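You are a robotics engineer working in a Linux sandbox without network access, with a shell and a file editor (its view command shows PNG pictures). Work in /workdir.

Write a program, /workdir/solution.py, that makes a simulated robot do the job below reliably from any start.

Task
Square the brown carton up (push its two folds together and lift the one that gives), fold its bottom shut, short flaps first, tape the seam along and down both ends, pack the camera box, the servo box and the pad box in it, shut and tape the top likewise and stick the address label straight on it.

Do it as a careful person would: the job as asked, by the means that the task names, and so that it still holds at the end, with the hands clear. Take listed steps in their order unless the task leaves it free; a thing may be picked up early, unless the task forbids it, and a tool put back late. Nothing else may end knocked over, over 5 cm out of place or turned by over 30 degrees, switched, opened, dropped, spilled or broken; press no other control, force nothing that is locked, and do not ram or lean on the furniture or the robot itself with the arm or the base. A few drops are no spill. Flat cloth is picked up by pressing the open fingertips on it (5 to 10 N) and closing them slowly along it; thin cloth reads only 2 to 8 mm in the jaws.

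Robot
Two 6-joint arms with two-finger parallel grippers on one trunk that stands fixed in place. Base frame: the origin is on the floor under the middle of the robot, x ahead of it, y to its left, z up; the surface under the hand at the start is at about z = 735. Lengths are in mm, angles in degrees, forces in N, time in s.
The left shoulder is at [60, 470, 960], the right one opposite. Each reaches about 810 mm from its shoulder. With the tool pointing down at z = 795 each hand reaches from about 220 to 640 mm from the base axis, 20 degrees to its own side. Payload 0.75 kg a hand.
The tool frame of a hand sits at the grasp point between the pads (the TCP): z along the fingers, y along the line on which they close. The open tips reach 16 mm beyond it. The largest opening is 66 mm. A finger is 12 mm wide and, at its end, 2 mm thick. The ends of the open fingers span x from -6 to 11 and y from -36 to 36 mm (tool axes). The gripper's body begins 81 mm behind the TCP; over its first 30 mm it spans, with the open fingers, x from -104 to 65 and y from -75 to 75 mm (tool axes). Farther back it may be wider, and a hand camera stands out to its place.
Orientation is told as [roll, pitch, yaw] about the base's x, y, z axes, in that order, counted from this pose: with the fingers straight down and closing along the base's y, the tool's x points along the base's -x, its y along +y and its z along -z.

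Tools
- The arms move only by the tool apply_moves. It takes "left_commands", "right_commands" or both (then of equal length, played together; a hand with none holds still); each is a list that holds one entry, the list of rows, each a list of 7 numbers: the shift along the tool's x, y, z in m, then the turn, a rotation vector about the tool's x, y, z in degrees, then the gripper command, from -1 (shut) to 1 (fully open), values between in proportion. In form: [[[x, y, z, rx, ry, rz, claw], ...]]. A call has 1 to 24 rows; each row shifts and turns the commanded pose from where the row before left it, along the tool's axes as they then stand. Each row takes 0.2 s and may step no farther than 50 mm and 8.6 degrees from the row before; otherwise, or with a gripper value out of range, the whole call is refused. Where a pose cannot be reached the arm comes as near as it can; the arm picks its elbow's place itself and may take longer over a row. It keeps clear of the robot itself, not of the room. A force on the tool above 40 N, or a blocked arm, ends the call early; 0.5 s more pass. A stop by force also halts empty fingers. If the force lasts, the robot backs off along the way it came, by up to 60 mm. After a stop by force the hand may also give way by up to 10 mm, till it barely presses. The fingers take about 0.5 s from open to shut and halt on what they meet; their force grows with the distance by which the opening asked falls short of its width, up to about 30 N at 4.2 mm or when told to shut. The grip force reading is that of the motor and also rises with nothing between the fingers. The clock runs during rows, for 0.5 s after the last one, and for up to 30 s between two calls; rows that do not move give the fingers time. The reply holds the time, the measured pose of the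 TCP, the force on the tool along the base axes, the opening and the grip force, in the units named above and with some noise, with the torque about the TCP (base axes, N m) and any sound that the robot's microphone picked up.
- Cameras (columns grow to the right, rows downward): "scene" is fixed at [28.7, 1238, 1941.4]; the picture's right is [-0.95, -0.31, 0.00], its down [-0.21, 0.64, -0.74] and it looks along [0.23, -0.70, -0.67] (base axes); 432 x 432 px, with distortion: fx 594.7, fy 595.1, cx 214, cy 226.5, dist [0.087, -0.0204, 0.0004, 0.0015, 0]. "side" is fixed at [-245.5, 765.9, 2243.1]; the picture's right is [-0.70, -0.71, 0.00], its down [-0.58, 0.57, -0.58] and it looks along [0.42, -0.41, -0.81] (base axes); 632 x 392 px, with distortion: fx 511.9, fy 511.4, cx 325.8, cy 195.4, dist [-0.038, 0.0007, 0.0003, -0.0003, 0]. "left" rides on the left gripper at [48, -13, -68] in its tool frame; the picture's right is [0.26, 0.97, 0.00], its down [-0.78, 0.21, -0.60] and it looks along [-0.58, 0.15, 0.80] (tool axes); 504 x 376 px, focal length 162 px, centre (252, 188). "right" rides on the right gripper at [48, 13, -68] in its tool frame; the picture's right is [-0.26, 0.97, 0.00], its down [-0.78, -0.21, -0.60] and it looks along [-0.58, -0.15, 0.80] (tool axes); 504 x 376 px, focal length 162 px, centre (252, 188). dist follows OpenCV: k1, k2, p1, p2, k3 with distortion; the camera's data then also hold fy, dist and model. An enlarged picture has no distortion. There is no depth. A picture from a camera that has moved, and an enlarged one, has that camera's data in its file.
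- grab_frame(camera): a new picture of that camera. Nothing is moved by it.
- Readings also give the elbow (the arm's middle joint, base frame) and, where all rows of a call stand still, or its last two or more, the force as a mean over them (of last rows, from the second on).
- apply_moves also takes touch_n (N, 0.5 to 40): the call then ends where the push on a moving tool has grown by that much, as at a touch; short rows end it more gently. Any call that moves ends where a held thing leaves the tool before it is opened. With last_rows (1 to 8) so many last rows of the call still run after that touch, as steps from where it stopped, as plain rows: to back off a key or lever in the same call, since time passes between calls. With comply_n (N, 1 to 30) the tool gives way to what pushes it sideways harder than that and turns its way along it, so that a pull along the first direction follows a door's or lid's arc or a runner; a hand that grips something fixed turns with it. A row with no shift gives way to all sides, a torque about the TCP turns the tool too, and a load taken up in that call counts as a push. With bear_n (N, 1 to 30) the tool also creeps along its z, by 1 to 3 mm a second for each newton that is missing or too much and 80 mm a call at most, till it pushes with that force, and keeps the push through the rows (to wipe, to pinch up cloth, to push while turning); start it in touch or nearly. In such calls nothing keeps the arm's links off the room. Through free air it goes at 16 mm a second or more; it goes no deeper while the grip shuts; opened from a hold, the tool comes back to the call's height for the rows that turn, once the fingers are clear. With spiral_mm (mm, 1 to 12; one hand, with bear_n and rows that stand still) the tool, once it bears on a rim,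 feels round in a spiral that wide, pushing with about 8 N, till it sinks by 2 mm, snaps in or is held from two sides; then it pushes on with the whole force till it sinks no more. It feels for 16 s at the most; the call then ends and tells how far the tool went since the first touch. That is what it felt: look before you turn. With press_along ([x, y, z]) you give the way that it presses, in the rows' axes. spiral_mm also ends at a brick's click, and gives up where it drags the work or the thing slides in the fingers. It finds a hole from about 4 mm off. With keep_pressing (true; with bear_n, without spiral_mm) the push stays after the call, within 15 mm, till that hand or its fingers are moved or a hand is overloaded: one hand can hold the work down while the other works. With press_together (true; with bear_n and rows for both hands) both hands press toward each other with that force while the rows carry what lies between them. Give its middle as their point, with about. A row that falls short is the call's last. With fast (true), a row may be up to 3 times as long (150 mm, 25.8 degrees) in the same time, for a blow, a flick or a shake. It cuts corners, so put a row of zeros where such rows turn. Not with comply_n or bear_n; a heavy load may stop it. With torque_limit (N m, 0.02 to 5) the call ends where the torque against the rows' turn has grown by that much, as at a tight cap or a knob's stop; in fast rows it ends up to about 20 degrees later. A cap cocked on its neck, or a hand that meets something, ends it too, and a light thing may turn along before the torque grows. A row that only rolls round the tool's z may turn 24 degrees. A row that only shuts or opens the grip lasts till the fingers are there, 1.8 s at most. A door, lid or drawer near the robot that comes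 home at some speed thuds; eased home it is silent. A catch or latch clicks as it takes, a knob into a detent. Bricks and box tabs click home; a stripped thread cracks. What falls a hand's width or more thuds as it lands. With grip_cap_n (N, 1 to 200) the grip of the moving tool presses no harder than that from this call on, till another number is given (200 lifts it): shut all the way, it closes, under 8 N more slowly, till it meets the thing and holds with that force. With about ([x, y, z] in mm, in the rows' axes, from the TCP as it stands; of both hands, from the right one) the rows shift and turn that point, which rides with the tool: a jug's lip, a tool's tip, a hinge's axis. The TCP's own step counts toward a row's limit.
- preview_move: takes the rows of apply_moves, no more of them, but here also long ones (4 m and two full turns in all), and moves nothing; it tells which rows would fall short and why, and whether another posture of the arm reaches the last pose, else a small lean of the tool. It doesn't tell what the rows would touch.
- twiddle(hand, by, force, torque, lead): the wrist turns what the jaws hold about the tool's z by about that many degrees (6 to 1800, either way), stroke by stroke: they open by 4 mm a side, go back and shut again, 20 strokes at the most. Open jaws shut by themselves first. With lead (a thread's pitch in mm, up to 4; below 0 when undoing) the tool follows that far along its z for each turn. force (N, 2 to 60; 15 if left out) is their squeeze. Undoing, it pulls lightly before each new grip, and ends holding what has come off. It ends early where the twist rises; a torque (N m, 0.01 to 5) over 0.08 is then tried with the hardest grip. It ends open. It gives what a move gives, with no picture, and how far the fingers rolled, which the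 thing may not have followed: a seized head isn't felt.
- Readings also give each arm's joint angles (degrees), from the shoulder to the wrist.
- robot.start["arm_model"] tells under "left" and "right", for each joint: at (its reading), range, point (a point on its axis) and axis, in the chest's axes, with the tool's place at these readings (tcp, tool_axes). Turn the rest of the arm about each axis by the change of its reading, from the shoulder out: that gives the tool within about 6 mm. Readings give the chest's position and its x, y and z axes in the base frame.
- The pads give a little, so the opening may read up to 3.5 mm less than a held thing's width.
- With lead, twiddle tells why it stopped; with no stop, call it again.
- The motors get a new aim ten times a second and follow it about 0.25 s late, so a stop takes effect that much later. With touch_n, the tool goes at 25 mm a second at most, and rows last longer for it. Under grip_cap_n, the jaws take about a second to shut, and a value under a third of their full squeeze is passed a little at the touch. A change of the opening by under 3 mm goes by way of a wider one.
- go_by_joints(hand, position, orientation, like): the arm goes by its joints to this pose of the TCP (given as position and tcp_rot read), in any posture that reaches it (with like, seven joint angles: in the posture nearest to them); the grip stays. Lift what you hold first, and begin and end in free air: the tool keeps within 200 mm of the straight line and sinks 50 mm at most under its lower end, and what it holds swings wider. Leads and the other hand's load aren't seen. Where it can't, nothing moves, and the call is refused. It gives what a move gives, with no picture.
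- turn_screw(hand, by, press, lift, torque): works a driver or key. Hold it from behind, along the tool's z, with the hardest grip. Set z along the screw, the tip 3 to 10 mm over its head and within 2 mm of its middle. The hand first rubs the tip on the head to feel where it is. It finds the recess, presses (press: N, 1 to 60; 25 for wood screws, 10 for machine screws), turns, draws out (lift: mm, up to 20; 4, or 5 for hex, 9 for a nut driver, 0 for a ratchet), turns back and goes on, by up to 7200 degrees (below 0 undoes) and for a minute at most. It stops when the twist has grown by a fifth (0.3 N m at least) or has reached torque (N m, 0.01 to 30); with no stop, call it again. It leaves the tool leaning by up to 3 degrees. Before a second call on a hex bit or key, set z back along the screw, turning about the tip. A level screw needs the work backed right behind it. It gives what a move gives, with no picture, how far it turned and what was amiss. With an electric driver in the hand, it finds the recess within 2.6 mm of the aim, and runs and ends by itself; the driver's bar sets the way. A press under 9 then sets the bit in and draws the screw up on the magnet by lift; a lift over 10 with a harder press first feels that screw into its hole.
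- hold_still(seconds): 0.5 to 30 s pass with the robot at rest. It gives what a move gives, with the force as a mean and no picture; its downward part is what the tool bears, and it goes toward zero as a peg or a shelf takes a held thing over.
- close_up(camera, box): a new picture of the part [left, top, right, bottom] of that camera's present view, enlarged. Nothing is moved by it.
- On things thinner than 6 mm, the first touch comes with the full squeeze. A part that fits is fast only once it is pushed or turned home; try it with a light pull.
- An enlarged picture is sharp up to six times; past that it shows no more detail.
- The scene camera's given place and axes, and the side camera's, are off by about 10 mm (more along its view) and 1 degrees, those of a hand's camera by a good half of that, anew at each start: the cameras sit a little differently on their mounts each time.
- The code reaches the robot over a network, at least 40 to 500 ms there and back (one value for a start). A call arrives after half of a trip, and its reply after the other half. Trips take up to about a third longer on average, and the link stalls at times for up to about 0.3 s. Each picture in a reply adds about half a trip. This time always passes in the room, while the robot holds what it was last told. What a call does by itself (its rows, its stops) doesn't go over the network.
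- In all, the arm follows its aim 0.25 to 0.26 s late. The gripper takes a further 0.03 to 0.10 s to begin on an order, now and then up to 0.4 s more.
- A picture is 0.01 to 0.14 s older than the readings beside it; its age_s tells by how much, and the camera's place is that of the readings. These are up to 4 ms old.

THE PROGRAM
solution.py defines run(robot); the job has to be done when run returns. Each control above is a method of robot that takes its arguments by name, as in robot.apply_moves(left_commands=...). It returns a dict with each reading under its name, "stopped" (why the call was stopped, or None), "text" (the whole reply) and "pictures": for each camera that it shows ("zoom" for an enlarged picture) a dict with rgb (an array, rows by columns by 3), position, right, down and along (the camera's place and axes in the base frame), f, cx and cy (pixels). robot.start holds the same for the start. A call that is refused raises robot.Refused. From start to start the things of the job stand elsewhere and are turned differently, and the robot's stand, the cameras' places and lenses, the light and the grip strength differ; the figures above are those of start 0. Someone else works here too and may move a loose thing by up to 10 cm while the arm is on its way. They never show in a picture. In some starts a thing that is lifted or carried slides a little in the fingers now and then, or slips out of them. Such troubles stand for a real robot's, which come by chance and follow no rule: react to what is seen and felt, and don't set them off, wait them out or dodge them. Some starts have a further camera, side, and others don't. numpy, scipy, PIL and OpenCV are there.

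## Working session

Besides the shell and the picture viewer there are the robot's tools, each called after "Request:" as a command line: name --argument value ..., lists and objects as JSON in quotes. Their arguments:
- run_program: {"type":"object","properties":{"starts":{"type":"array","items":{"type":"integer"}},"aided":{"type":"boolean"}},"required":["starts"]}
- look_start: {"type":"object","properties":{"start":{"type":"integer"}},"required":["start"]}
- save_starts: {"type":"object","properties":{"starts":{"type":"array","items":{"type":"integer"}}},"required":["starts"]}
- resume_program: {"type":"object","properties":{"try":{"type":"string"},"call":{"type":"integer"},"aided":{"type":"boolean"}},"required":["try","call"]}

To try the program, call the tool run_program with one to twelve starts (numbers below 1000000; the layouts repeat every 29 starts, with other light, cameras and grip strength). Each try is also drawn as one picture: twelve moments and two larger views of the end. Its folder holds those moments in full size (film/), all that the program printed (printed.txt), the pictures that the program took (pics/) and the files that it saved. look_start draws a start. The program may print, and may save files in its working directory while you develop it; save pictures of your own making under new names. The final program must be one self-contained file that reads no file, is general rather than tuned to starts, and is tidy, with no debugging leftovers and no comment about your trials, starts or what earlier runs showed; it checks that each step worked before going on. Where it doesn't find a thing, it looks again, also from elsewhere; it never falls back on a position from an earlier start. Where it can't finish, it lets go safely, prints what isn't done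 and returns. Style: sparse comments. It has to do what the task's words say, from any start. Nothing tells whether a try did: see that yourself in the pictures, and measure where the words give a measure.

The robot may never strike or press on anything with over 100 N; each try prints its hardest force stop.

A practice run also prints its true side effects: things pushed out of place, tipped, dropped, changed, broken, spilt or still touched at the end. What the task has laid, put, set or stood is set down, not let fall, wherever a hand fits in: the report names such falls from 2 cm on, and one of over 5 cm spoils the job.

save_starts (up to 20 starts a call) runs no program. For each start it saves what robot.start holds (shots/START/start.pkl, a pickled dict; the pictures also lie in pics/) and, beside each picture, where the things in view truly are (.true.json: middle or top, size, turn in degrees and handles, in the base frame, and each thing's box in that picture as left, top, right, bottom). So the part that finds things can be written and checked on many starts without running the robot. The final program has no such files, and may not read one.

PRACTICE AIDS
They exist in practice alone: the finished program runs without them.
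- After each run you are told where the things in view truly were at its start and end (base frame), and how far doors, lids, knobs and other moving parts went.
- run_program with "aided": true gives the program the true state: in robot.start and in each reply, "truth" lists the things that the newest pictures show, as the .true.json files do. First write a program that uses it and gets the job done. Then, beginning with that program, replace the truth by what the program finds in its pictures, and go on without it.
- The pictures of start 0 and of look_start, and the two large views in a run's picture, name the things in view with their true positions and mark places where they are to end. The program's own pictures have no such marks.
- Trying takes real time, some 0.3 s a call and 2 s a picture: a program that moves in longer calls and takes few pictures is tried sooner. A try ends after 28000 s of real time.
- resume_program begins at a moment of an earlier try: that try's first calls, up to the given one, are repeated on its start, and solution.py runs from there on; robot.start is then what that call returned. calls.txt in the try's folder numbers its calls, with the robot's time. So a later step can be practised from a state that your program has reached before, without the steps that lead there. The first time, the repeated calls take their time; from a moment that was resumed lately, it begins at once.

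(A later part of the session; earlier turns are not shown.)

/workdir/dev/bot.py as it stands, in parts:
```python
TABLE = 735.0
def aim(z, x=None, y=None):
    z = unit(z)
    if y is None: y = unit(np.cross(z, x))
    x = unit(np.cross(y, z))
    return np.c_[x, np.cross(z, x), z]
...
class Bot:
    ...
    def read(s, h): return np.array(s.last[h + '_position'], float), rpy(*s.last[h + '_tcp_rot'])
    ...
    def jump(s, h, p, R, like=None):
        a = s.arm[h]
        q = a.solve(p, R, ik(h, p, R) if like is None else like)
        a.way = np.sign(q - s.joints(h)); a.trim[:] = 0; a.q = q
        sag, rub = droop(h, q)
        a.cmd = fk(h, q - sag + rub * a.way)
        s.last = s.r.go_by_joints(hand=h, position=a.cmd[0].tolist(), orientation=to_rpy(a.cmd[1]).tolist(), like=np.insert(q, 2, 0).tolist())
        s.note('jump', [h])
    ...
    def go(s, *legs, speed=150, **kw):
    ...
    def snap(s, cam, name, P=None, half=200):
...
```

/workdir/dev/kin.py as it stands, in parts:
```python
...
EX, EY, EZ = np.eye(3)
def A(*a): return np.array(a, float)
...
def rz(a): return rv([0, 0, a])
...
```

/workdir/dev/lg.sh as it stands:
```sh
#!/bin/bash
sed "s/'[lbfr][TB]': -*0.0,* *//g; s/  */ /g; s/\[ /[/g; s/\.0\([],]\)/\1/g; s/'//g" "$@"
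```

```bash
cd /workdir; d=$(ls -d runs/* | tail -1); bash dev/lg.sh $d/log.txt | grep -v "truth r"
```

```text
2 [(array([374.9, 222. , 738.4]), array([-0.2, 0.5, 2.6])), (array([340.3, -184. , 736.9]), array([-3.5, -2. , 1.4]))]
-2 [(array([374.5, 221.7, 734.2]), array([-1.4, 2.1, 1.5])), (array([340.7, -183.9, 735.3]), array([-7.2, -7. , 10.3]))]
-5 [(array([373.7, 222. , 731. ]), array([-1.2, 0.3, 2.3])), (array([341.9, -182.9, 735.2]), array([-5.1, -5.9, 7.6]))]
-8 [(array([373.5, 221.9, 729.1]), array([-4.7, 0.8, 7.6])), (array([342.6, -182.2, 735. ]), array([-15.5, -18.4, 29.1]))]
{left: np.float64(-5.874034272918948), right: np.float64(0.04521829011775935)}
TRIAL -1 0
touch l s -2.8 z 0.0 F [1.2 20.1 18.8] r s 375.7 z -0.1 F [-4.3 -20.6 15.3]
push l s -4.2 z 0.3 F [0.1 3.4 6.1] r s 375.1 z -0.2 F [0.6 -2.4 1.8]
lift l s -9.2 z 0.2 F [1.2 9.1 4.8] r s 368.0 z 23.7 F [-1.1 -11.4 -3.3]
 truth s1 ([368, 100, 740], -95, 2) {lw: 6.3, bw: 173.7, }
TRIAL -1 2.5
touch l s -6.1 z 0.0 F [-5.6 20. 24.6] r s 373.9 z 2.5 F [-4. -3.4 2.2]
push l s -4.7 z 0.3 F [-3.3 2.6 7.3] r s 373.2 z 0.6 F [0.6 -2.7 1.7]
lift l s -5.2 z 0.3 F [-2.1 3.5 5.9] r s 370.0 z 24.0 F [-1.6 -11.8 -2.9]
 truth s2 ([366, 98, 738], -95, 1) {lw: 11.3, bw: 168.7, }
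TRIAL -1 5
touch l s -3.5 z 0.3 F [-3.6 8.6 8.5] r s 375.9 z 3.4 F [-3. -8.1 2.4]
push l s -1.9 z 0.2 F [-4. 16.9 13.2] r s 375.5 z 0.9 F [-3.5 -14.5 1.8]
lift l s -1.9 z 0.1 F [-6.9 22. 17.9] r s 372.8 z 22.8 F [1.1 -12.8 -3.2]
 truth s3 ([368, 96, 739], -96, 1) {lw: 10.9, bw: 169.1, }
TRIAL 2 0
touch l s -1.5 z 0.3 F [-1.7 9.9 5.7] r s 377.6 z -0.0 F [-3.3 -10.6 7.1]
push l s -2.6 z 0.2 F [-1.5 20.3 8.7] r s 376.4 z -0.1 F [-5.1 -21.9 12.8]
lift l s -2.7 z 0.2 F [-0.9 19. 7.5] r s 374.5 z 15.8 F [1.7 -15.8 -4.1]
 truth s4 ([368, 95, 737], -94, 0) {lw: 7.2, bw: 172.8, }
TRIAL 2 2.5
touch l s -1.6 z 2.0 F [-3.9 8.6 8.8] r s 376.9 z 0.4 F [-3.1 -8.9 2.7]
push l s -1.8 z 2.0 F [-7.1 18.3 13.2] r s 376.8 z -0.4 F [-4.2 -20.5 7.2]
lift l s -1.9 z 2.0 F [-5.8 19.1 11.2] r s 375.0 z 19.1 F [2.2 -14.5 -2.1]
 truth s5 ([371, 93, 737], -94, 0) {lw: 8.6, bw: 171.4, }
TRIAL 2 5
touch l s -2.6 z 0.7 F [-1. 7.6 1. ] r s 376.6 z 3.2 F [-3.9 -9. 2.3]
push l s -3.2 z 0.2 F [-2.4 16.5 7.2] r s 375.4 z 2.1 F [-5.4 -20. 7.8]
lift l s -3.0 z -0.1 F [-2.8 16.8 7.8] r s 373.4 z 22.1 F [1.1 -14.5 -2.3]
 truth s6 ([371, 92, 737], -94, 0) {lw: 10.1, bw: 169.9, }
TRIAL 4 0
touch l s -2.9 z 3.0 F [-2.6 4.9 2. ] r s 375.9 z 0.0 F [-2.3 -7.3 2.6]
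push l s -3.2 z 2.5 F [-5.3 20.1 11.1] r s 375.2 z -0.1 F [-5.8 -20.3 9.3]
lift l s -2.9 z 2.4 F [-4. 16.4 6.6] r s 373.6 z 18.5 F [1.9 -11. -2.9]
 truth s7 ([372, 92, 737], -94, 0) {lw: 8.2, bw: 171.8, }
TRIAL 4 2.5
touch l s -1.2 z 2.9 F [-2.6 6.2 3.6] r s 377.3 z 2.2 F [-4.1 -7.6 4. ]
push l s -1.9 z 2.4 F [-6.1 21. 11.2] r s 376.3 z 2.3 F [-6.2 -23.4 13.4]
lift l s -1.6 z 2.5 F [-5.9 19.6 10.1] r s 374.8 z 19.9 F [1.2 -15.9 -2.3]
 truth s8 ([370, 90, 737], -94, 0) {lw: 8.8, bw: 171.2, fT: 0.1, fB: 0.1, }
TRIAL 4 5
touch l s -2.7 z 3.9 F [-3.9 6.5 4.2] r s 376.2 z 4.0 F [-3.2 -6.1 2.8]
push l s -3.1 z 2.5 F [-4.2 15.3 6. ] r s 374.8 z 2.6 F [-4.7 -15.8 5.9]
lift l s -3.1 z 2.6 F [-2.7 16.4 6.1] r s 372.4 z 25.6 F [3.6 -10.7 -2.8]
 truth s9 ([371, 90, 737], -94, 0) {lw: 11, bw: 169, fT: 0.1, fB: 0.1}
```

```bash
cd /workdir; cat > dev/e2.py <<'EOF'
L, Rr = 'left', 'right'
sin = lambda a: np.sin(np.radians(a)); cos = lambda a: np.cos(np.radians(a))
def run(robot):
    b = Bot(robot)
    b.arm[L].off = A(.88,.56+.5,-.39,-3.02,.74,-.27); b.arm[Rr].off = A(-.58,0,.33,2.47,-1.09,4.35)
    c = A(361,96,TABLE); yaw=-94.4
    bias={L:-5.9,Rr:0}; lt,rt=43,30
    e = rz(yaw) @ EX; f = np.cross(EZ, e); F0 = c - 110*e; K = c + 110*e; V = c+40*e+80*EZ
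    RL = aim(e*sin(lt) - EZ*cos(lt), x=-f); RR = aim(-e*sin(rt) - EZ*cos(rt), x=e)
    TL, TR = A(0,2,16), A(-6,0,16)
    left = lambda P: (P - RL @ TL + bias[L]*EZ, RL, 0)
    right = lambda P: (P - RR @ TR + bias[Rr]*EZ, RR, 0)
    arc = lambda th, r=150: K + 3.5*EZ + r*(cos(th)*e+sin(th)*EZ)
    b.jump(Rr, *right(arc(2,170)+40*EZ)[:2]); b.jump(L, *left(F0-15*e+40*EZ)[:2])
    b.go({Rr:right(arc(2,170)), L:left(F0-15*e+1*EZ)}, speed=40)
    b.go({Rr:right(arc(2,138)), L:left(F0+6*e+1*EZ)}, speed=25)
    b.go(*[{Rr:right(arc(t,138))} for t in (6,10,15,20)], speed=30)
    b.snap('side','s0',V,300)
    b.go(*[{Rr:right(arc(t,140)+3*(sin(t)*e-cos(t)*EZ)),L:left(F0+1*EZ)} for t in range(25,61,5)], speed=60)
    b.snap('side','s1',V,300)
    b.go(*[{Rr:right(arc(t,135)+3*(sin(t)*e-cos(t)*EZ))} for t in range(65,91,5)], speed=60)
    b.snap('side','s2',V,300)
    b.go({Rr:right(arc(70,140))}, speed=30)
    b.snap('side','s3',V,300)
    b.go({Rr:right(arc(45,140))}, speed=30)
    b.snap('side','s4',V,300)
    b.go(*[{Rr:right(arc(t,135)+3*(sin(t)*e-cos(t)*EZ))} for t in range(50,91,10)], speed=60)
    RL = aim(e*sin(50) - EZ*cos(50), x=-e); TL=A(-6,0,16)
    b.go({L:left(F0-25*e+30*EZ)},{L:left(F0-25*e+15*EZ)},{L:left(F0-3*e+15*EZ)})
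    b.go(*[{Rr:right(arc(t,135)+3*(sin(t)*e-cos(t)*EZ))} for t in range(95,116,5)], speed=60)
    b.snap('side','s5',V,300)
    b.go({Rr:right(arc(90,140))},{Rr:right(arc(60,140))}, speed=40)
    b.snap('side','s6',V,300)
    robot.hold_still(seconds=5)
    b.snap('side','s7',V,300)
EOF
cat dev/kin.py dev/bot.py dev/e2.py > solution.py
```

```text
(no output)
```

Request:
run_program --starts '[0]' --aided true

```text
start 0: the program ran to its end; ended at 46 s after 22 calls; force stops 0; side effects: carton back is still touched; picture: runs/017_start0/film.png
truly, at the start (base frame, mm): brown carton middle [361.0, 96.0, 737.0], turned -94.0 degrees; camera box middle [613.0, 236.0, 752.0], turned 89.0 degrees; brown carton inside top [317.0, 99.0, 813.0], turned -94.0 degrees; servo box middle [523.0, 282.0, 755.0], turned -104.0 degrees; pad box middle [439.0, 391.0, 751.0], turned 6.0 degrees; address label middle [498.0, -450.0, 810.0], turned -100.0 degrees; ball of twine middle [435.0, 520.0, 770.0], turned -90.0 degrees; brown carton back bottom flap middle [261.0, -47.0, 746.0], turned to 0.0 degrees (shut 90.0, open 0.0); brown carton back wall middle [350.0, -54.0, 746.0], turned to 178.0 degrees (shut 90.0, open 0.0); brown carton left wall middle [364.0, 131.0, 743.0], turned to 2.0 degrees (shut 90.0, open 0.0); brown carton left top flap middle [449.0, 124.0, 743.0], turned to 0.0 degrees (shut 90.0, open 0.0); brown carton back top flap middle [438.0, -61.0, 746.0], turned to 0.0 degrees (shut 90.0, open 0.0); brown carton front bottom flap middle [273.0, 103.0, 737.0], turned to 0.0 degrees (shut 90.0, open 0.0); brown carton left bottom flap middle [279.0, 137.0, 743.0], turned to 0.0 degrees (shut 90.0, open 0.0); brown carton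 front top flap middle [450.0, 89.0, 737.0], turned to 0.0 degrees (shut 90.0, open 0.0); red tape gun middle [433.0, -275.0, 764.0], turned -5.0 degrees
truly, at the end (base frame, mm): brown carton middle [362.0, 92.0, 760.0], turned -94.0 degrees; camera box middle [613.0, 236.0, 752.0], turned 89.0 degrees; brown carton inside top [318.0, 111.0, 835.0], turned -94.0 degrees; servo box middle [523.0, 282.0, 755.0], turned -104.0 degrees; pad box middle [439.0, 391.0, 751.0], turned 6.0 degrees; address label middle [498.0, -450.0, 810.0], turned -100.0 degrees; brown carton left wall middle [371.0, 227.0, 808.0], turned to 97.5 degrees (shut 90.0, open 0.0); brown carton left top flap middle [455.0, 222.0, 808.0], turned to 0.0 degrees (shut 90.0, open 0.0); brown carton left bottom flap middle [286.0, 233.0, 808.0], turned to 0.0 degrees (shut 90.0, open 0.0); brown carton right wall middle [356.0, 9.0, 856.0], turned to 97.5 degrees (shut 90.0, open 0.0); brown carton right bottom flap middle [272.0, 15.0, 856.0], turned to -0.0 degrees (shut 90.0, open 0.0); brown carton right top flap middle [441.0, 3.0, 856.0], turned to -0.0 degrees (shut 90.0, open 0.0); brown carton front top flap middle [451.0, 87.0, 760.0], turned to 0.1 degrees (shut 90.0, open 0.0); brown carton front bottom flap middle [273.0, 98.0, 760.0], turned to 0.1 degrees (shut 90.0, open 0.0); brown carton back wall middle [365.0, 144.0, 905.0], turned to 82.5 degrees (shut 90.0, open 0.0); brown carton back top flap middle [454.0, 138.0, 905.0], turned to 0.0 degrees (shut 90.0, open 0.0)
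truly, parts that move: brown carton back bottom flap turns from 90 (shut) to 0 (open) degrees: 0 at the start, 0 to 0 on the way, 0 at the end; brown carton back wall turns from 90 (shut) to 0 (open) degrees: 178 at the start, 69.9 to 178 on the way, 82.5 at the end; brown carton left wall turns from 90 (shut) to 0 (open) degrees: 2 at the start, 2 to 110.1 on the way, 97.5 at the end; brown carton left top flap turns from 90 (shut) to 0 (open) degrees: 0 at the start, 0 to 0 on the way, 0 at the end; brown carton back top flap turns from 90 (shut) to 0 (open) degrees: 0 at the start, 0 to 0 on the way, 0 at the end; brown carton front bottom flap turns from 90 (shut) to 0 (open) degrees: 0 at the start, 0 to 0.1 on the way, 0.1 at the end; brown carton left bottom flap turns from 90 (shut) to 0 (open) degrees: 0 at the start, 0 to 0 on the way, 0 at the end; brown carton front top flap turns from 90 (shut) to 0 (open) degrees: 0 at the start, 0 to 0.1 on the way, 0.1 at the end
```

```bash
cd /workdir; d=$(ls -d runs/* | tail -1); bash dev/lg.sh $d/log.txt; python dev/mont.py 4 420 $d/s[0-9]*.png
```

```text
3 jump r [338.5 -196.2 795.3] err [0.3 0.4 0.2] [0.2 0.2 0.3] F [3.9 2.2 -2. ] op 66.1 
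6 jump l [371.3 230.1 782.2] err [0. 0.4 0.2] [-0.1 0.2 -0.1] F [2. -0.4 0.6] op 65.9 
7 move l [371.3 230.1 743.2] err [1.9 0.4 0.6] [-0.2 -0.2 0.3] F [-3.6 1.9 2.1] op 0.0 
7 move r [338.5 -196.2 755.3] err [0.6 -0.7 0.1] [-0.1 0.2 0.1] F [-3.4 -1.6 2.5] op 0.0 
10 move l [369.7 209.1 743.2] err [3.6 6.6 1. ] [0. -0.1 0.4] F [-6.7 16.6 13.2] op 0.0 
10 move r [341. -164.3 754.2] err [4.2 -9.2 -2.4] [-0.6 0.1 -1.2] F [-4.8 -18.4 9.7] op 0.0 
12 move r [341.6 -156.1 796.6] err [3.3 -11.1 -5. ] [-0.8 0.6 -0.5] F [-2.9 -16.7 0.3] op 0.0 
 truth s0 ([364, 93, 737], -94, 0) {lw: 16.5, bw: 163.5, }
17 move l [370.2 215.1 743.2] err [0.7 5.8 -0.1] [-0. -0.3 0. ] F [1.1 7. -0.8] op 0.0 
17 move r [346. -99.2 869.1] err [3.7 -2.8 5.2] [0.4 -0.6 -0.5] F [-6.2 -10.7 9.5] op 0.0 
 truth s1 ([362, 97, 737], -94, 0) {lw: 57.1, bw: 123, fT: 0.1, }
20 move r [351.3 -29.8 884.4] err [4. 3.4 15.5] [1.6 -1. -0.5] F [-3.6 -4.7 12.1] op 0.0 
 truth s2 ([362, 97, 737], -94, 0) {lw: 88.6, rw: 88.6, bw: 91.4, fT: 0.1, }
22 move r [347.9 -74.6 880.9] err [4.3 0.5 8.4] [1. -1.2 -0.3] F [3. 0.2 4.2] op 0.0 
 truth s3 ([362, 96, 737], -93, 0) {lw: 69.4, rw: 69.4, bw: 110.7, fT: 0.1, }
26 move r [344. -125.5 848.4] err [4.2 0. 7.3] [0.5 -0.9 -0.4] F [3.2 0.2 1.9] op 0.0 
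 truth s4 ([362, 96, 737], -93, 0) {lw: 45.2, bw: 134.8, fT: 0.1, }
29 move r [351.3 -29.8 884.4] err [6.3 1.9 15.5] [1.7 -0.8 -0.5] F [-1.9 -5.9 11.7] op 0.0 
32 move l [370.9 224.7 749.8] err [1.6 1.7 0. ] [-0.1 -0.1 0.5] F [-3.6 5.9 4.9] op 0.0 
34 move r [355.7 27.3 873. ] err [5. 0.2 19.1] [1.6 -1. -0.6] F [-5. -9.8 14.8] op 0.0 
 truth s5 ([363, 95, 737], -94, 0) {lw: 110.1, rw: 110.1, bw: 69.9, fT: 0.1}
39 move r [346.2 -96.6 870.6] err [0.4 0.7 0.9] [0.3 -0.3 0.1] F [3.9 4.4 -1.5] op 0.0 
 truth s6 ([362, 93, 757], -94, 11) {lw: 99.1, rw: 99.1, fT: 0.1, fB: 0.1, bw: 81, }
 truth s7 ([362, 92, 760], -94, 12) {lw: 97.6, rw: 97.6, fT: 0.1, fB: 0.1, bw: 82.4, }
```

View /tmp/m.png

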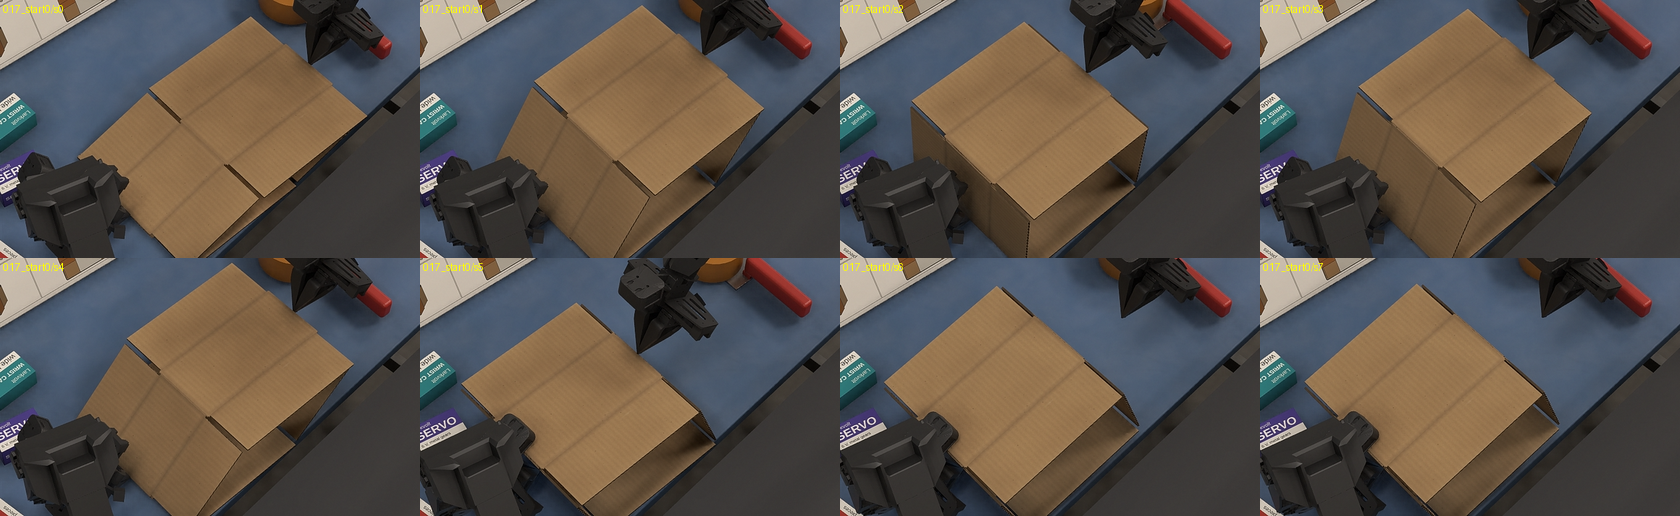

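```bash
cd /workdir; python - <<'EOF'
s=open('dev/e2.py').read()
i=s.index("    b.snap('side','s0'")
s=s[:i]+'''    b.go(*[{Rr:right(arc(t,143)+3*(sin(t)*e-cos(t)*EZ)),L:left(F0+1*EZ)} for t in range(25,91,5)], speed=80)
    b.go({L:left(F0-70*e+20*EZ)},{L:left(F0-90*e+200*EZ)})
    for k,top in enumerate((90,105,120,135)):
        if k:
            b.snap('side','t',V,300)
            c = A(*b.T['brown carton']['centre'][:2],TABLE); K=c+110*e
            th=b.T['left wall']['now']
            b.go({Rr:right(arc(th,153)-20*e+30*EZ)},{Rr:right(arc(th,153)-20*e-4*EZ)},speed=60)
            b.go(*[{Rr:right(arc(t,153)-20*e-4*EZ)} for t in np.linspace(th,top,8)],speed=60)
        b.snap('side','s%d_a'%k,V,300)
        p,R=b.arm[Rr].goal
        b.go({Rr:(p+50*EZ,R)},speed=100)
        b.snap('side','s%d_b'%k,V,300)
        robot.hold_still(seconds=4)
    b.snap('side','s7',V,300)
'''
open('dev/e2.py','w').write(s)
EOF
cat dev/kin.py dev/bot.py dev/e2.py > solution.py
```

```text
(no output)
```

Request:
run_program --starts '[0]' --aided true

```text
start 0: the program crashed; ended at 65 s after 27 calls; force stops 0; side effects: carton back is still touched; picture: runs/018_start0/film.png
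truly, at the start (base frame, mm): brown carton middle [361.0, 96.0, 737.0], turned -94.0 degrees; camera box middle [613.0, 236.0, 752.0], turned 89.0 degrees; brown carton inside top [317.0, 99.0, 813.0], turned -94.0 degrees; servo box middle [523.0, 282.0, 755.0], turned -104.0 degrees; pad box middle [439.0, 391.0, 751.0], turned 6.0 degrees; address label middle [498.0, -450.0, 810.0], turned -100.0 degrees; ball of twine middle [435.0, 520.0, 770.0], turned -90.0 degrees; brown carton back bottom flap middle [261.0, -47.0, 746.0], turned to 0.0 degrees (shut 90.0, open 0.0); brown carton back wall middle [350.0, -54.0, 746.0], turned to 178.0 degrees (shut 90.0, open 0.0); brown carton left wall middle [364.0, 131.0, 743.0], turned to 2.0 degrees (shut 90.0, open 0.0); brown carton left top flap middle [449.0, 124.0, 743.0], turned to 0.0 degrees (shut 90.0, open 0.0); brown carton back top flap middle [438.0, -61.0, 746.0], turned to 0.0 degrees (shut 90.0, open 0.0); brown carton front bottom flap middle [273.0, 103.0, 737.0], turned to 0.0 degrees (shut 90.0, open 0.0); brown carton left bottom flap middle [279.0, 137.0, 743.0], turned to 0.0 degrees (shut 90.0, open 0.0); brown carton front top flap middle [450.0, 89.0, 737.0], turned to 0.0 degrees (shut 90.0, open 0.0); red tape gun middle [433.0, -275.0, 764.0], turned -5.0 degrees
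truly, at the end (base frame, mm): brown carton middle [366.0, 161.0, 739.0], turned -95.0 degrees; camera box middle [613.0, 236.0, 752.0], turned 89.0 degrees; brown carton inside top [321.0, 163.0, 816.0], turned -95.0 degrees; servo box middle [527.0, 288.0, 755.0], turned -108.0 degrees; pad box middle [439.0, 391.0, 751.0], turned 6.0 degrees; address label middle [498.0, -450.0, 810.0], turned -100.0 degrees; brown carton right wall middle [351.0, -19.0, 763.0], turned to 21.5 degrees (shut 90.0, open 0.0); brown carton back wall middle [354.0, 21.0, 795.0], turned to 158.5 degrees (shut 90.0, open 0.0); brown carton right top flap middle [435.0, -26.0, 763.0], turned to -0.0 degrees (shut 90.0, open 0.0); brown carton right bottom flap middle [266.0, -12.0, 763.0], turned to -0.0 degrees (shut 90.0, open 0.0); brown carton back top flap middle [443.0, 14.0, 795.0], turned to 0.0 degrees (shut 90.0, open 0.0); brown carton back bottom flap middle [266.0, 28.0, 795.0], turned to 0.0 degrees (shut 90.0, open 0.0); brown carton left wall middle [369.0, 201.0, 771.0], turned to 21.5 degrees (shut 90.0, open 0.0); red tape gun middle [433.0, -275.0, 764.0], turned -5.0 degrees; brown carton left top flap middle [454.0, 194.0, 771.0], turned to 0.1 degrees (shut 90.0, open 0.0); brown carton left bottom flap middle [284.0, 208.0, 771.0], turned to 0.0 degrees (shut 90.0, open 0.0)
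truly, parts that move: brown carton back bottom flap turns from 90 (shut) to 0 (open) degrees: 0 at the start, 0 to 0 on the way, 0 at the end; brown carton back wall turns from 90 (shut) to 0 (open) degrees: 178 at the start, 92 to 178 on the way, 158.5 at the end; brown carton left wall turns from 90 (shut) to 0 (open) degrees: 2 at the start, 2 to 88 on the way, 21.5 at the end; brown carton left top flap turns from 90 (shut) to 0 (open) degrees: 0 at the start, 0 to 0.1 on the way, 0.1 at the end; brown carton back top flap turns from 90 (shut) to 0 (open) degrees: 0 at the start, 0 to 0 on the way, 0 at the end; brown carton front bottom flap turns from 90 (shut) to 0 (open) degrees: 0 at the start, 0 to 0.2 on the way, 0.2 at the end; brown carton left bottom flap turns from 90 (shut) to 0 (open) degrees: 0 at the start, 0 to 0 on the way, 0 at the end; brown carton front top flap turns from 90 (shut) to 0 (open) degrees: 0 at the start, 0 to 0.1 on the way, 0.1 at the end
Traceback (most recent call last):
  File "solution.py", line 210, in run
    b.go(*[{Rr:right(arc(t,153)-20*e-4*EZ)} for t in np.linspace(th,top,8)],speed=60)
    ~~~~^^^^^^^^^^^^^^^^^^^^^^^^^^^^^^^^^^^^^^^^^^^^^^^^^^^^^^^^^^^^^^^^^^^^^^^^^^^^^
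  File "solution.py", line 150, in go
    return s.play(tracks, **kw)
           ~~~~~~^^^^^^^^^^^^^^
  File "solution.py", line 125, in play
    q = a.solve(p, R, q); Q[h].append((q, g))
  File "solution.py", line 84, in solve
    raise Stop(f'{s.h} hand cannot reach {p} {to_rpy(R)} {q}')
<run_path>.Stop: right hand cannot reach [365.7 155.7 859.8] [  0.  -30.   85.6] [ 61.   71.9  10.9  10.6  70.9 -31.1]
```

```bash
cd /workdir; d=$(ls -d runs/* | tail -1); bash dev/lg.sh $d/log.txt | grep -E "truth|stopp"; python dev/mont.py 5 320 $d/s[0-9]*.png
```

```text
 truth s0_a ([362, 95, 737], -95, 0) {rw: 87.9, bw: 92.1, lw: 87.9, }
 truth s0_b ([364, 145, 737], -95, 0) {bw: 144, lw: 36, fT: 0.1, fB: 0.2}
 truth t ([364, 145, 737], -95, 0) {bw: 144, lw: 36, fT: 0.1, fB: 0.2}
 truth s1_a ([365, 154, 737], -95, 0) {bw: 149.2, lw: 30.8, fB: 0.2, fT: 0.1}
 truth s1_b ([365, 154, 737], -95, 0) {bw: 149.2, lw: 30.8, fB: 0.2, fT: 0.1}
 truth t ([365, 154, 737], -95, 0) {bw: 149.2, lw: 30.8, fB: 0.2, fT: 0.1}
 truth s2_a ([366, 159, 737], -95, 0) {bw: 154.1, lw: 25.9, fB: 0.2, fT: 0.1, }
 truth s2_b ([366, 159, 737], -95, 0) {bw: 154.1, lw: 25.9, fB: 0.2, fT: 0.1, }
 truth t ([366, 159, 737], -95, 0) {bw: 154.1, lw: 25.9, fB: 0.2, fT: 0.1, }
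```

View /tmp/m.png

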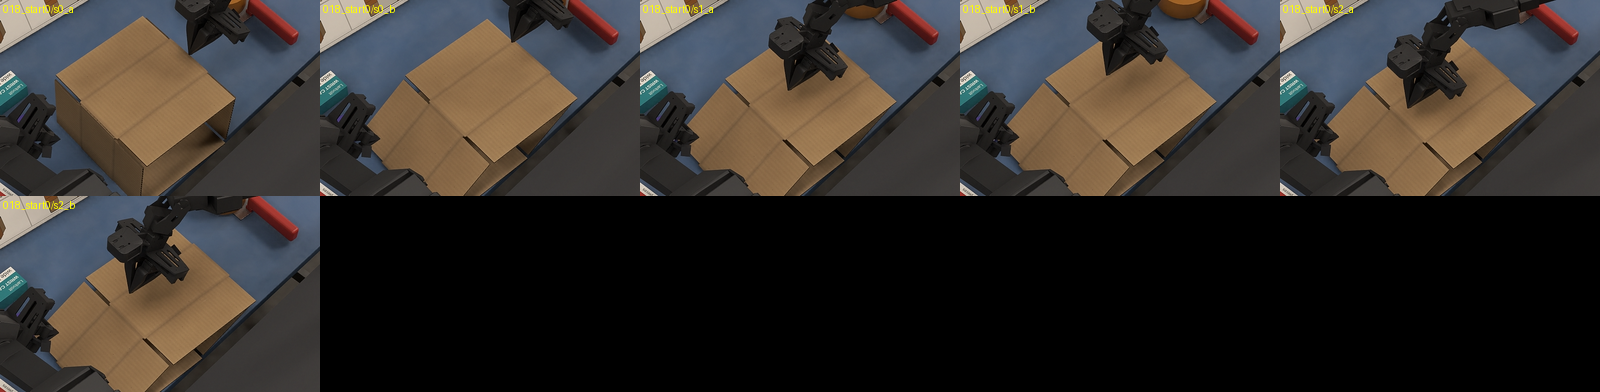

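```bash
cd /workdir; cat > dev/e2.py <<'EOF'
L, Rr = 'left', 'right'
sin = lambda a: np.sin(np.radians(a)); cos = lambda a: np.cos(np.radians(a))
def run(robot):
    b = Bot(robot)
    b.arm[L].off = A(.88,.56+.5,-.39,-3.02,.74,-.27); b.arm[Rr].off = A(-.58,0,.33,2.47,-1.09,4.35)
    c = A(361,96,TABLE); yaw=-94.4
    bias={L:-5.9,Rr:0}; lt,rt=43,30
    e = rz(yaw) @ EX; f = np.cross(EZ, e); F0 = c - 110*e; K = c + 110*e; V = c+80*EZ
    RL = aim(e*sin(lt) - EZ*cos(lt), x=-f); RR = aim(-e*sin(rt) - EZ*cos(rt), x=e)
    TL, TR = A(0,2,16), A(-6,0,16)
    left = lambda P: (P - RL @ TL + bias[L]*EZ, RL, 0)
    right = lambda P: (P - RR @ TR + bias[Rr]*EZ, RR, 0)
    arc = lambda th, r=150: K + 3.5*EZ + r*(cos(th)*e+sin(th)*EZ)
    b.jump(Rr, *right(arc(2,170)+40*EZ)[:2]); b.jump(L, *left(F0-15*e+40*EZ)[:2])
    b.go({Rr:right(arc(2,170)), L:left(F0-15*e+1*EZ)}, speed=40)
    b.go({Rr:right(arc(2,138)), L:left(F0+6*e+1*EZ)}, speed=25)
    b.go(*[{Rr:right(arc(t,138))} for t in (6,10,15,20)], speed=30)
    b.go(*[{Rr:right(arc(t,138)+3*(sin(t)*e-cos(t)*EZ)),L:left(F0+1*EZ)} for t in range(25,91,5)], speed=80)
    b.go({L:left(F0-70*e+20*EZ)},{L:left(F0-130*e+250*EZ)})
    b.snap('side','s0',V,300)
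    for k,(t0,t1) in enumerate(((90,110),(110,125),(125,140),(140,155),(155,120),(120,90))):
        b.go(*[{Rr:right(arc(t,138))} for t in np.linspace(t0,t1,5)[1:]],speed=60)
        b.snap('side','s1_%d'%k,V,300)
    p,R=b.arm[Rr].goal
    b.go({Rr:(p+60*EZ,R)},speed=60)
    b.snap('side','s2',V,300)
    robot.hold_still(seconds=8)
    b.snap('side','s3',V,300)
EOF
cat dev/kin.py dev/bot.py dev/e2.py > solution.py
```

```text
(no output)
```

Request:
run_program --starts '[0]' --aided true

```text
start 0: the program ran to its end; ended at 46 s after 24 calls; force stops 0; side effects: none; picture: runs/019_start0/film.png
truly, at the start (base frame, mm): brown carton middle [361.0, 96.0, 737.0], turned -94.0 degrees; camera box middle [613.0, 236.0, 752.0], turned 89.0 degrees; brown carton inside top [317.0, 99.0, 813.0], turned -94.0 degrees; servo box middle [523.0, 282.0, 755.0], turned -104.0 degrees; pad box middle [439.0, 391.0, 751.0], turned 6.0 degrees; address label middle [498.0, -450.0, 810.0], turned -100.0 degrees; ball of twine middle [435.0, 520.0, 770.0], turned -90.0 degrees; brown carton back bottom flap middle [261.0, -47.0, 746.0], turned to 0.0 degrees (shut 90.0, open 0.0); brown carton back wall middle [350.0, -54.0, 746.0], turned to 178.0 degrees (shut 90.0, open 0.0); brown carton left wall middle [364.0, 131.0, 743.0], turned to 2.0 degrees (shut 90.0, open 0.0); brown carton left top flap middle [449.0, 124.0, 743.0], turned to 0.0 degrees (shut 90.0, open 0.0); brown carton back top flap middle [438.0, -61.0, 746.0], turned to 0.0 degrees (shut 90.0, open 0.0); brown carton front bottom flap middle [273.0, 103.0, 737.0], turned to 0.0 degrees (shut 90.0, open 0.0); brown carton left bottom flap middle [279.0, 137.0, 743.0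], turned to 0.0 degrees (shut 90.0, open 0.0); brown carton front top flap middle [450.0, 89.0, 737.0], turned to 0.0 degrees (shut 90.0, open 0.0); red tape gun middle [433.0, -275.0, 764.0], turned -5.0 degrees
truly, at the end (base frame, mm): brown carton middle [374.0, 144.0, 737.0], turned -95.0 degrees; camera box middle [613.0, 236.0, 752.0], turned 89.0 degrees; brown carton inside top [329.0, 147.0, 813.0], turned -95.0 degrees; servo box middle [533.0, 304.0, 755.0], turned -112.0 degrees; pad box middle [439.0, 391.0, 751.0], turned 6.0 degrees; address label middle [498.0, -450.0, 810.0], turned -100.0 degrees; brown carton right wall middle [364.0, 28.0, 813.0], turned to 86.5 degrees (shut 90.0, open 0.0); brown carton right bottom flap middle [279.0, 35.0, 813.0], turned to -0.0 degrees (shut 90.0, open 0.0); brown carton right top flap middle [448.0, 20.0, 813.0], turned to -0.0 degrees (shut 90.0, open 0.0); brown carton back wall middle [373.0, 135.0, 890.0], turned to 93.5 degrees (shut 90.0, open 0.0); brown carton back bottom flap middle [284.0, 142.0, 890.0], turned to 0.0 degrees (shut 90.0, open 0.0); brown carton back top flap middle [461.0, 127.0, 890.0], turned to 0.0 degrees (shut 90.0, open 0.0); brown carton left wall middle [383.0, 251.0, 814.0], turned to 86.5 degrees (shut 90.0, open 0.0); brown carton left bottom flap middle [298.0, 258.0, 814.0], turned to -0.0 degrees (shut 90.0, open 0.0); brown carton left top flap middle [467.0, 242.0, 814.0], turned to 1.3 degrees (shut 90.0, open 0.0); brown carton front bottom flap middle [285.0, 151.0, 737.0], turned to 0.1 degrees (shut 90.0, open 0.0)
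truly, parts that move: brown carton back bottom flap turns from 90 (shut) to 0 (open) degrees: 0 at the start, 0 to 0 on the way, 0 at the end; brown carton back wall turns from 90 (shut) to 0 (open) degrees: 178 at the start, 45 to 178 on the way, 93.5 at the end; brown carton left wall turns from 90 (shut) to 0 (open) degrees: 2 at the start, 2 to 135 on the way, 86.5 at the end; brown carton left top flap turns from 90 (shut) to 0 (open) degrees: 0 at the start, 0 to 1.3 on the way, 1.3 at the end; brown carton back top flap turns from 90 (shut) to 0 (open) degrees: 0 at the start, 0 to 0 on the way, 0 at the end; brown carton front bottom flap turns from 90 (shut) to 0 (open) degrees: 0 at the start, 0 to 0.1 on the way, 0.1 at the end; brown carton left bottom flap turns from 90 (shut) to 0 (open) degrees: 0 at the start, 0 to 0 on the way, -0 at the end; brown carton front top flap turns from 90 (shut) to 0 (open) degrees: 0 at the start, 0 to 0.1 on the way, 0.1 at the end
```

```bash
cd /workdir; d=$(ls -d runs/* | tail -1); bash dev/lg.sh $d/log.txt | tail -20; python dev/mont.py 5 320 $d/s[0-9]*.png
```

```text
12 move r [341.6 -156.1 796.6] err [3.1 -10.2 -5. ] [-0.7 0.5 -0.4] F [-2.6 -14.9 -0.2] op 0.0 
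16 move l [370.2 215.1 743.2] err [2.5 6.2 -0.8] [-0.2 0.1 0.9] F [4.2 5. 1.2] op 0.1 
16 move r [351.3 -29.8 887.4] err [4.8 0.9 12.4] [1.4 -0.7 -0.4] F [-3.3 -5.1 10. ] op 0.0 
19 move l [380.1 344.7 992.2] err [1.4 -0.4 0.6] [0.1 -0.1 0.3] F [-0.6 0.3 -2.8] op 0.1 
 truth s0 ([363, 97, 737], -94, 0) {rw: 87.6, bw: 92.4, fT: 0.1, lw: 87.6, }
22 move r [355.2 20.2 879. ] err [4.8 3.9 15. ] [1.6 -1. -0.3] F [-1.2 -2.5 8.4] op 0.0 
 truth s1_0 ([363, 97, 737], -94, 0) {rw: 107.9, bw: 72.1, fT: 0.1, lw: 107.9, }
24 move r [357.6 52.1 862.4] err [-0.4 -2.1 1. ] [-0.2 0.3 -0.2] F [-2.7 -5.6 1.7] op 0.0 
 truth s1_1 ([362, 102, 737], -94, 0) {rw: 121.4, bw: 58.6, fB: 0.1, fT: 0.1, lw: 121.4, }
26 move r [359.7 78.6 838.1] err [1. 0. 5.4] [0.4 -0. -0.1] F [-4.8 -7.7 3.7] op 0.0 
 truth s1_2 ([364, 107, 737], -94, 0) {rw: 135, bw: 45, fB: 0.1, fT: 0.1, lw: 135, }
28 move r [361.1 97.9 807.7] err [9.5 8.3 34.4] [3.1 -1.7 -0.5] F [-4.5 -12.7 19.2] op 0.0 
 truth s1_3 ([374, 135, 737], -94, 0) {rw: 135, bw: 45, fB: 0.1, fT: 0.1, lw: 135, }
30 move r [356.8 42. 868.9] err [0.5 0.6 0.3] [0.1 -0. 0.2] F [4. 6.1 -1.8] op 0.0 
 truth s1_4 ([374, 144, 737], -95, 0) {rw: 99.1, bw: 80.9, fB: 0.1, fT: 0.1, lw: 99.1, }
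33 move r [351.5 -26.8 887.4] err [0.1 1.3 0.2] [0.1 -0.1 -0. ] F [3.8 5.7 -0.5] op 0.0 
 truth s1_5 ([374, 144, 737], -95, 0) {rw: 86.5, bw: 93.5, lw: 86.5, lT: 1.3, fB: 0.1}
36 move r [351.5 -26.8 947.4] err [0.6 -2. -1.1] [-0.1 0.3 -0.3] F [-1.7 -0.8 -3.6] op 0.0 
 truth s2 ([374, 144, 737], -95, 0) {rw: 86.5, bw: 93.5, lw: 86.5, lT: 1.3, fB: 0.1}
 truth s3 ([374, 144, 737], -95, 0) {rw: 86.5, bw: 93.5, lw: 86.5, lT: 1.3, fB: 0.1}
```

View /tmp/m.png

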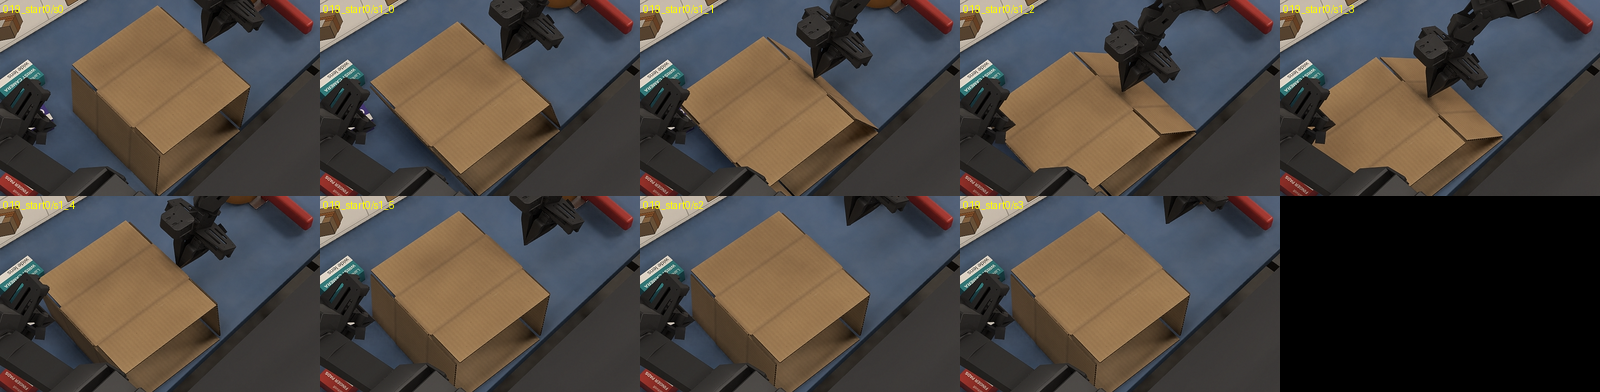

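```bash
cd /workdir; for d in runs/00[1-6]*; do echo $d: $(ls $d/*.png 2>/dev/null | xargs -n1 basename | tr '\n' ' ') "|" $(ls $d/pics | grep png | wc -l); done; cat dev/ortho.py
```

```text
runs/002_start0: carton_scene.png film.png gun_scene.png gun_side.png sheet_right.png sheet_scene.png sheet_side.png | 10
runs/003_start0: film.png r1.png r1z.png r2.png r2z.png r3.png r3z.png r4.png r4z.png s1.png s2.png s3.png s4.png | 16
runs/004_start0: film.png r1.png r2.png r3.png r4.png r5.png r6.png | 16
runs/005_start0: film.png | 4
runs/006_start0: film.png | 4
import numpy as np, cv2, pickle
def proj(p,P):
    d=P-p['position']; z=d@p['along']; x=(d@p['right'])/z; y=(d@p['down'])/z
    if 'dist' in p:
        k1,k2,p1,p2,k3=p['dist']; r2=x*x+y*y; g=1+k1*r2+k2*r2*r2+k3*r2**3
        x,y=x*g+2*p1*x*y+p2*(r2+2*x*x), y*g+p1*(r2+2*y*y)+2*p2*x*y
    return np.stack([p['cx']+p['f']*x,p['cy']+p.get('fy',p['f'])*y],-1),z
def ortho(p,z=735,x0=100,x1=950,y0=-700,y1=750,s=3):
    X,Y=np.meshgrid(np.arange(x1,x0,-s),np.arange(y1,y0,-s),indexing='ij')
    uv,zz=proj(p,np.stack([X,Y,X*0+z],-1).astype(float))
    uv[zz<1]=-1
    im=cv2.remap(p['rgb'],uv[...,0].astype('f4'),uv[...,1].astype('f4'),cv2.INTER_LINEAR)
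    for x in range(200,x1,100): cv2.line(im,(0,int((x1-x)/s)),(8,int((x1-x)/s)),(255,255,0)); cv2.putText(im,str(x),(10,int((x1-x)/s)+4),0,.3,(255,255,0))
    for y in range(-600,y1,200): cv2.putText(im,'|'+str(y),(int((y1-y)/s),im.shape[0]-3),0,.3,(255,255,0))
    return im
if __name__=='__main__':
    ims=[]
    for i in range(9):
        s=pickle.load(open(f'shots/{i}/start.pkl','rb'))
        ims.append(ortho(s['pictures']['side']))
    cv2.imwrite('/tmp/m.png',np.vstack([np.hstack(ims[k:k+3]) for k in (0,3,6)])[...,::-1])
```

```bash
cd /workdir; python dev/mont.py 3 600 runs/003_start0/r?z.png runs/002_start0/gun_side.png runs/002_start0/sheet_right.png; cp /tmp/m.png /tmp/m1.png;  python dev/mont.py 3 600 runs/004_start0/r?.png
```

```text
(no output)
```

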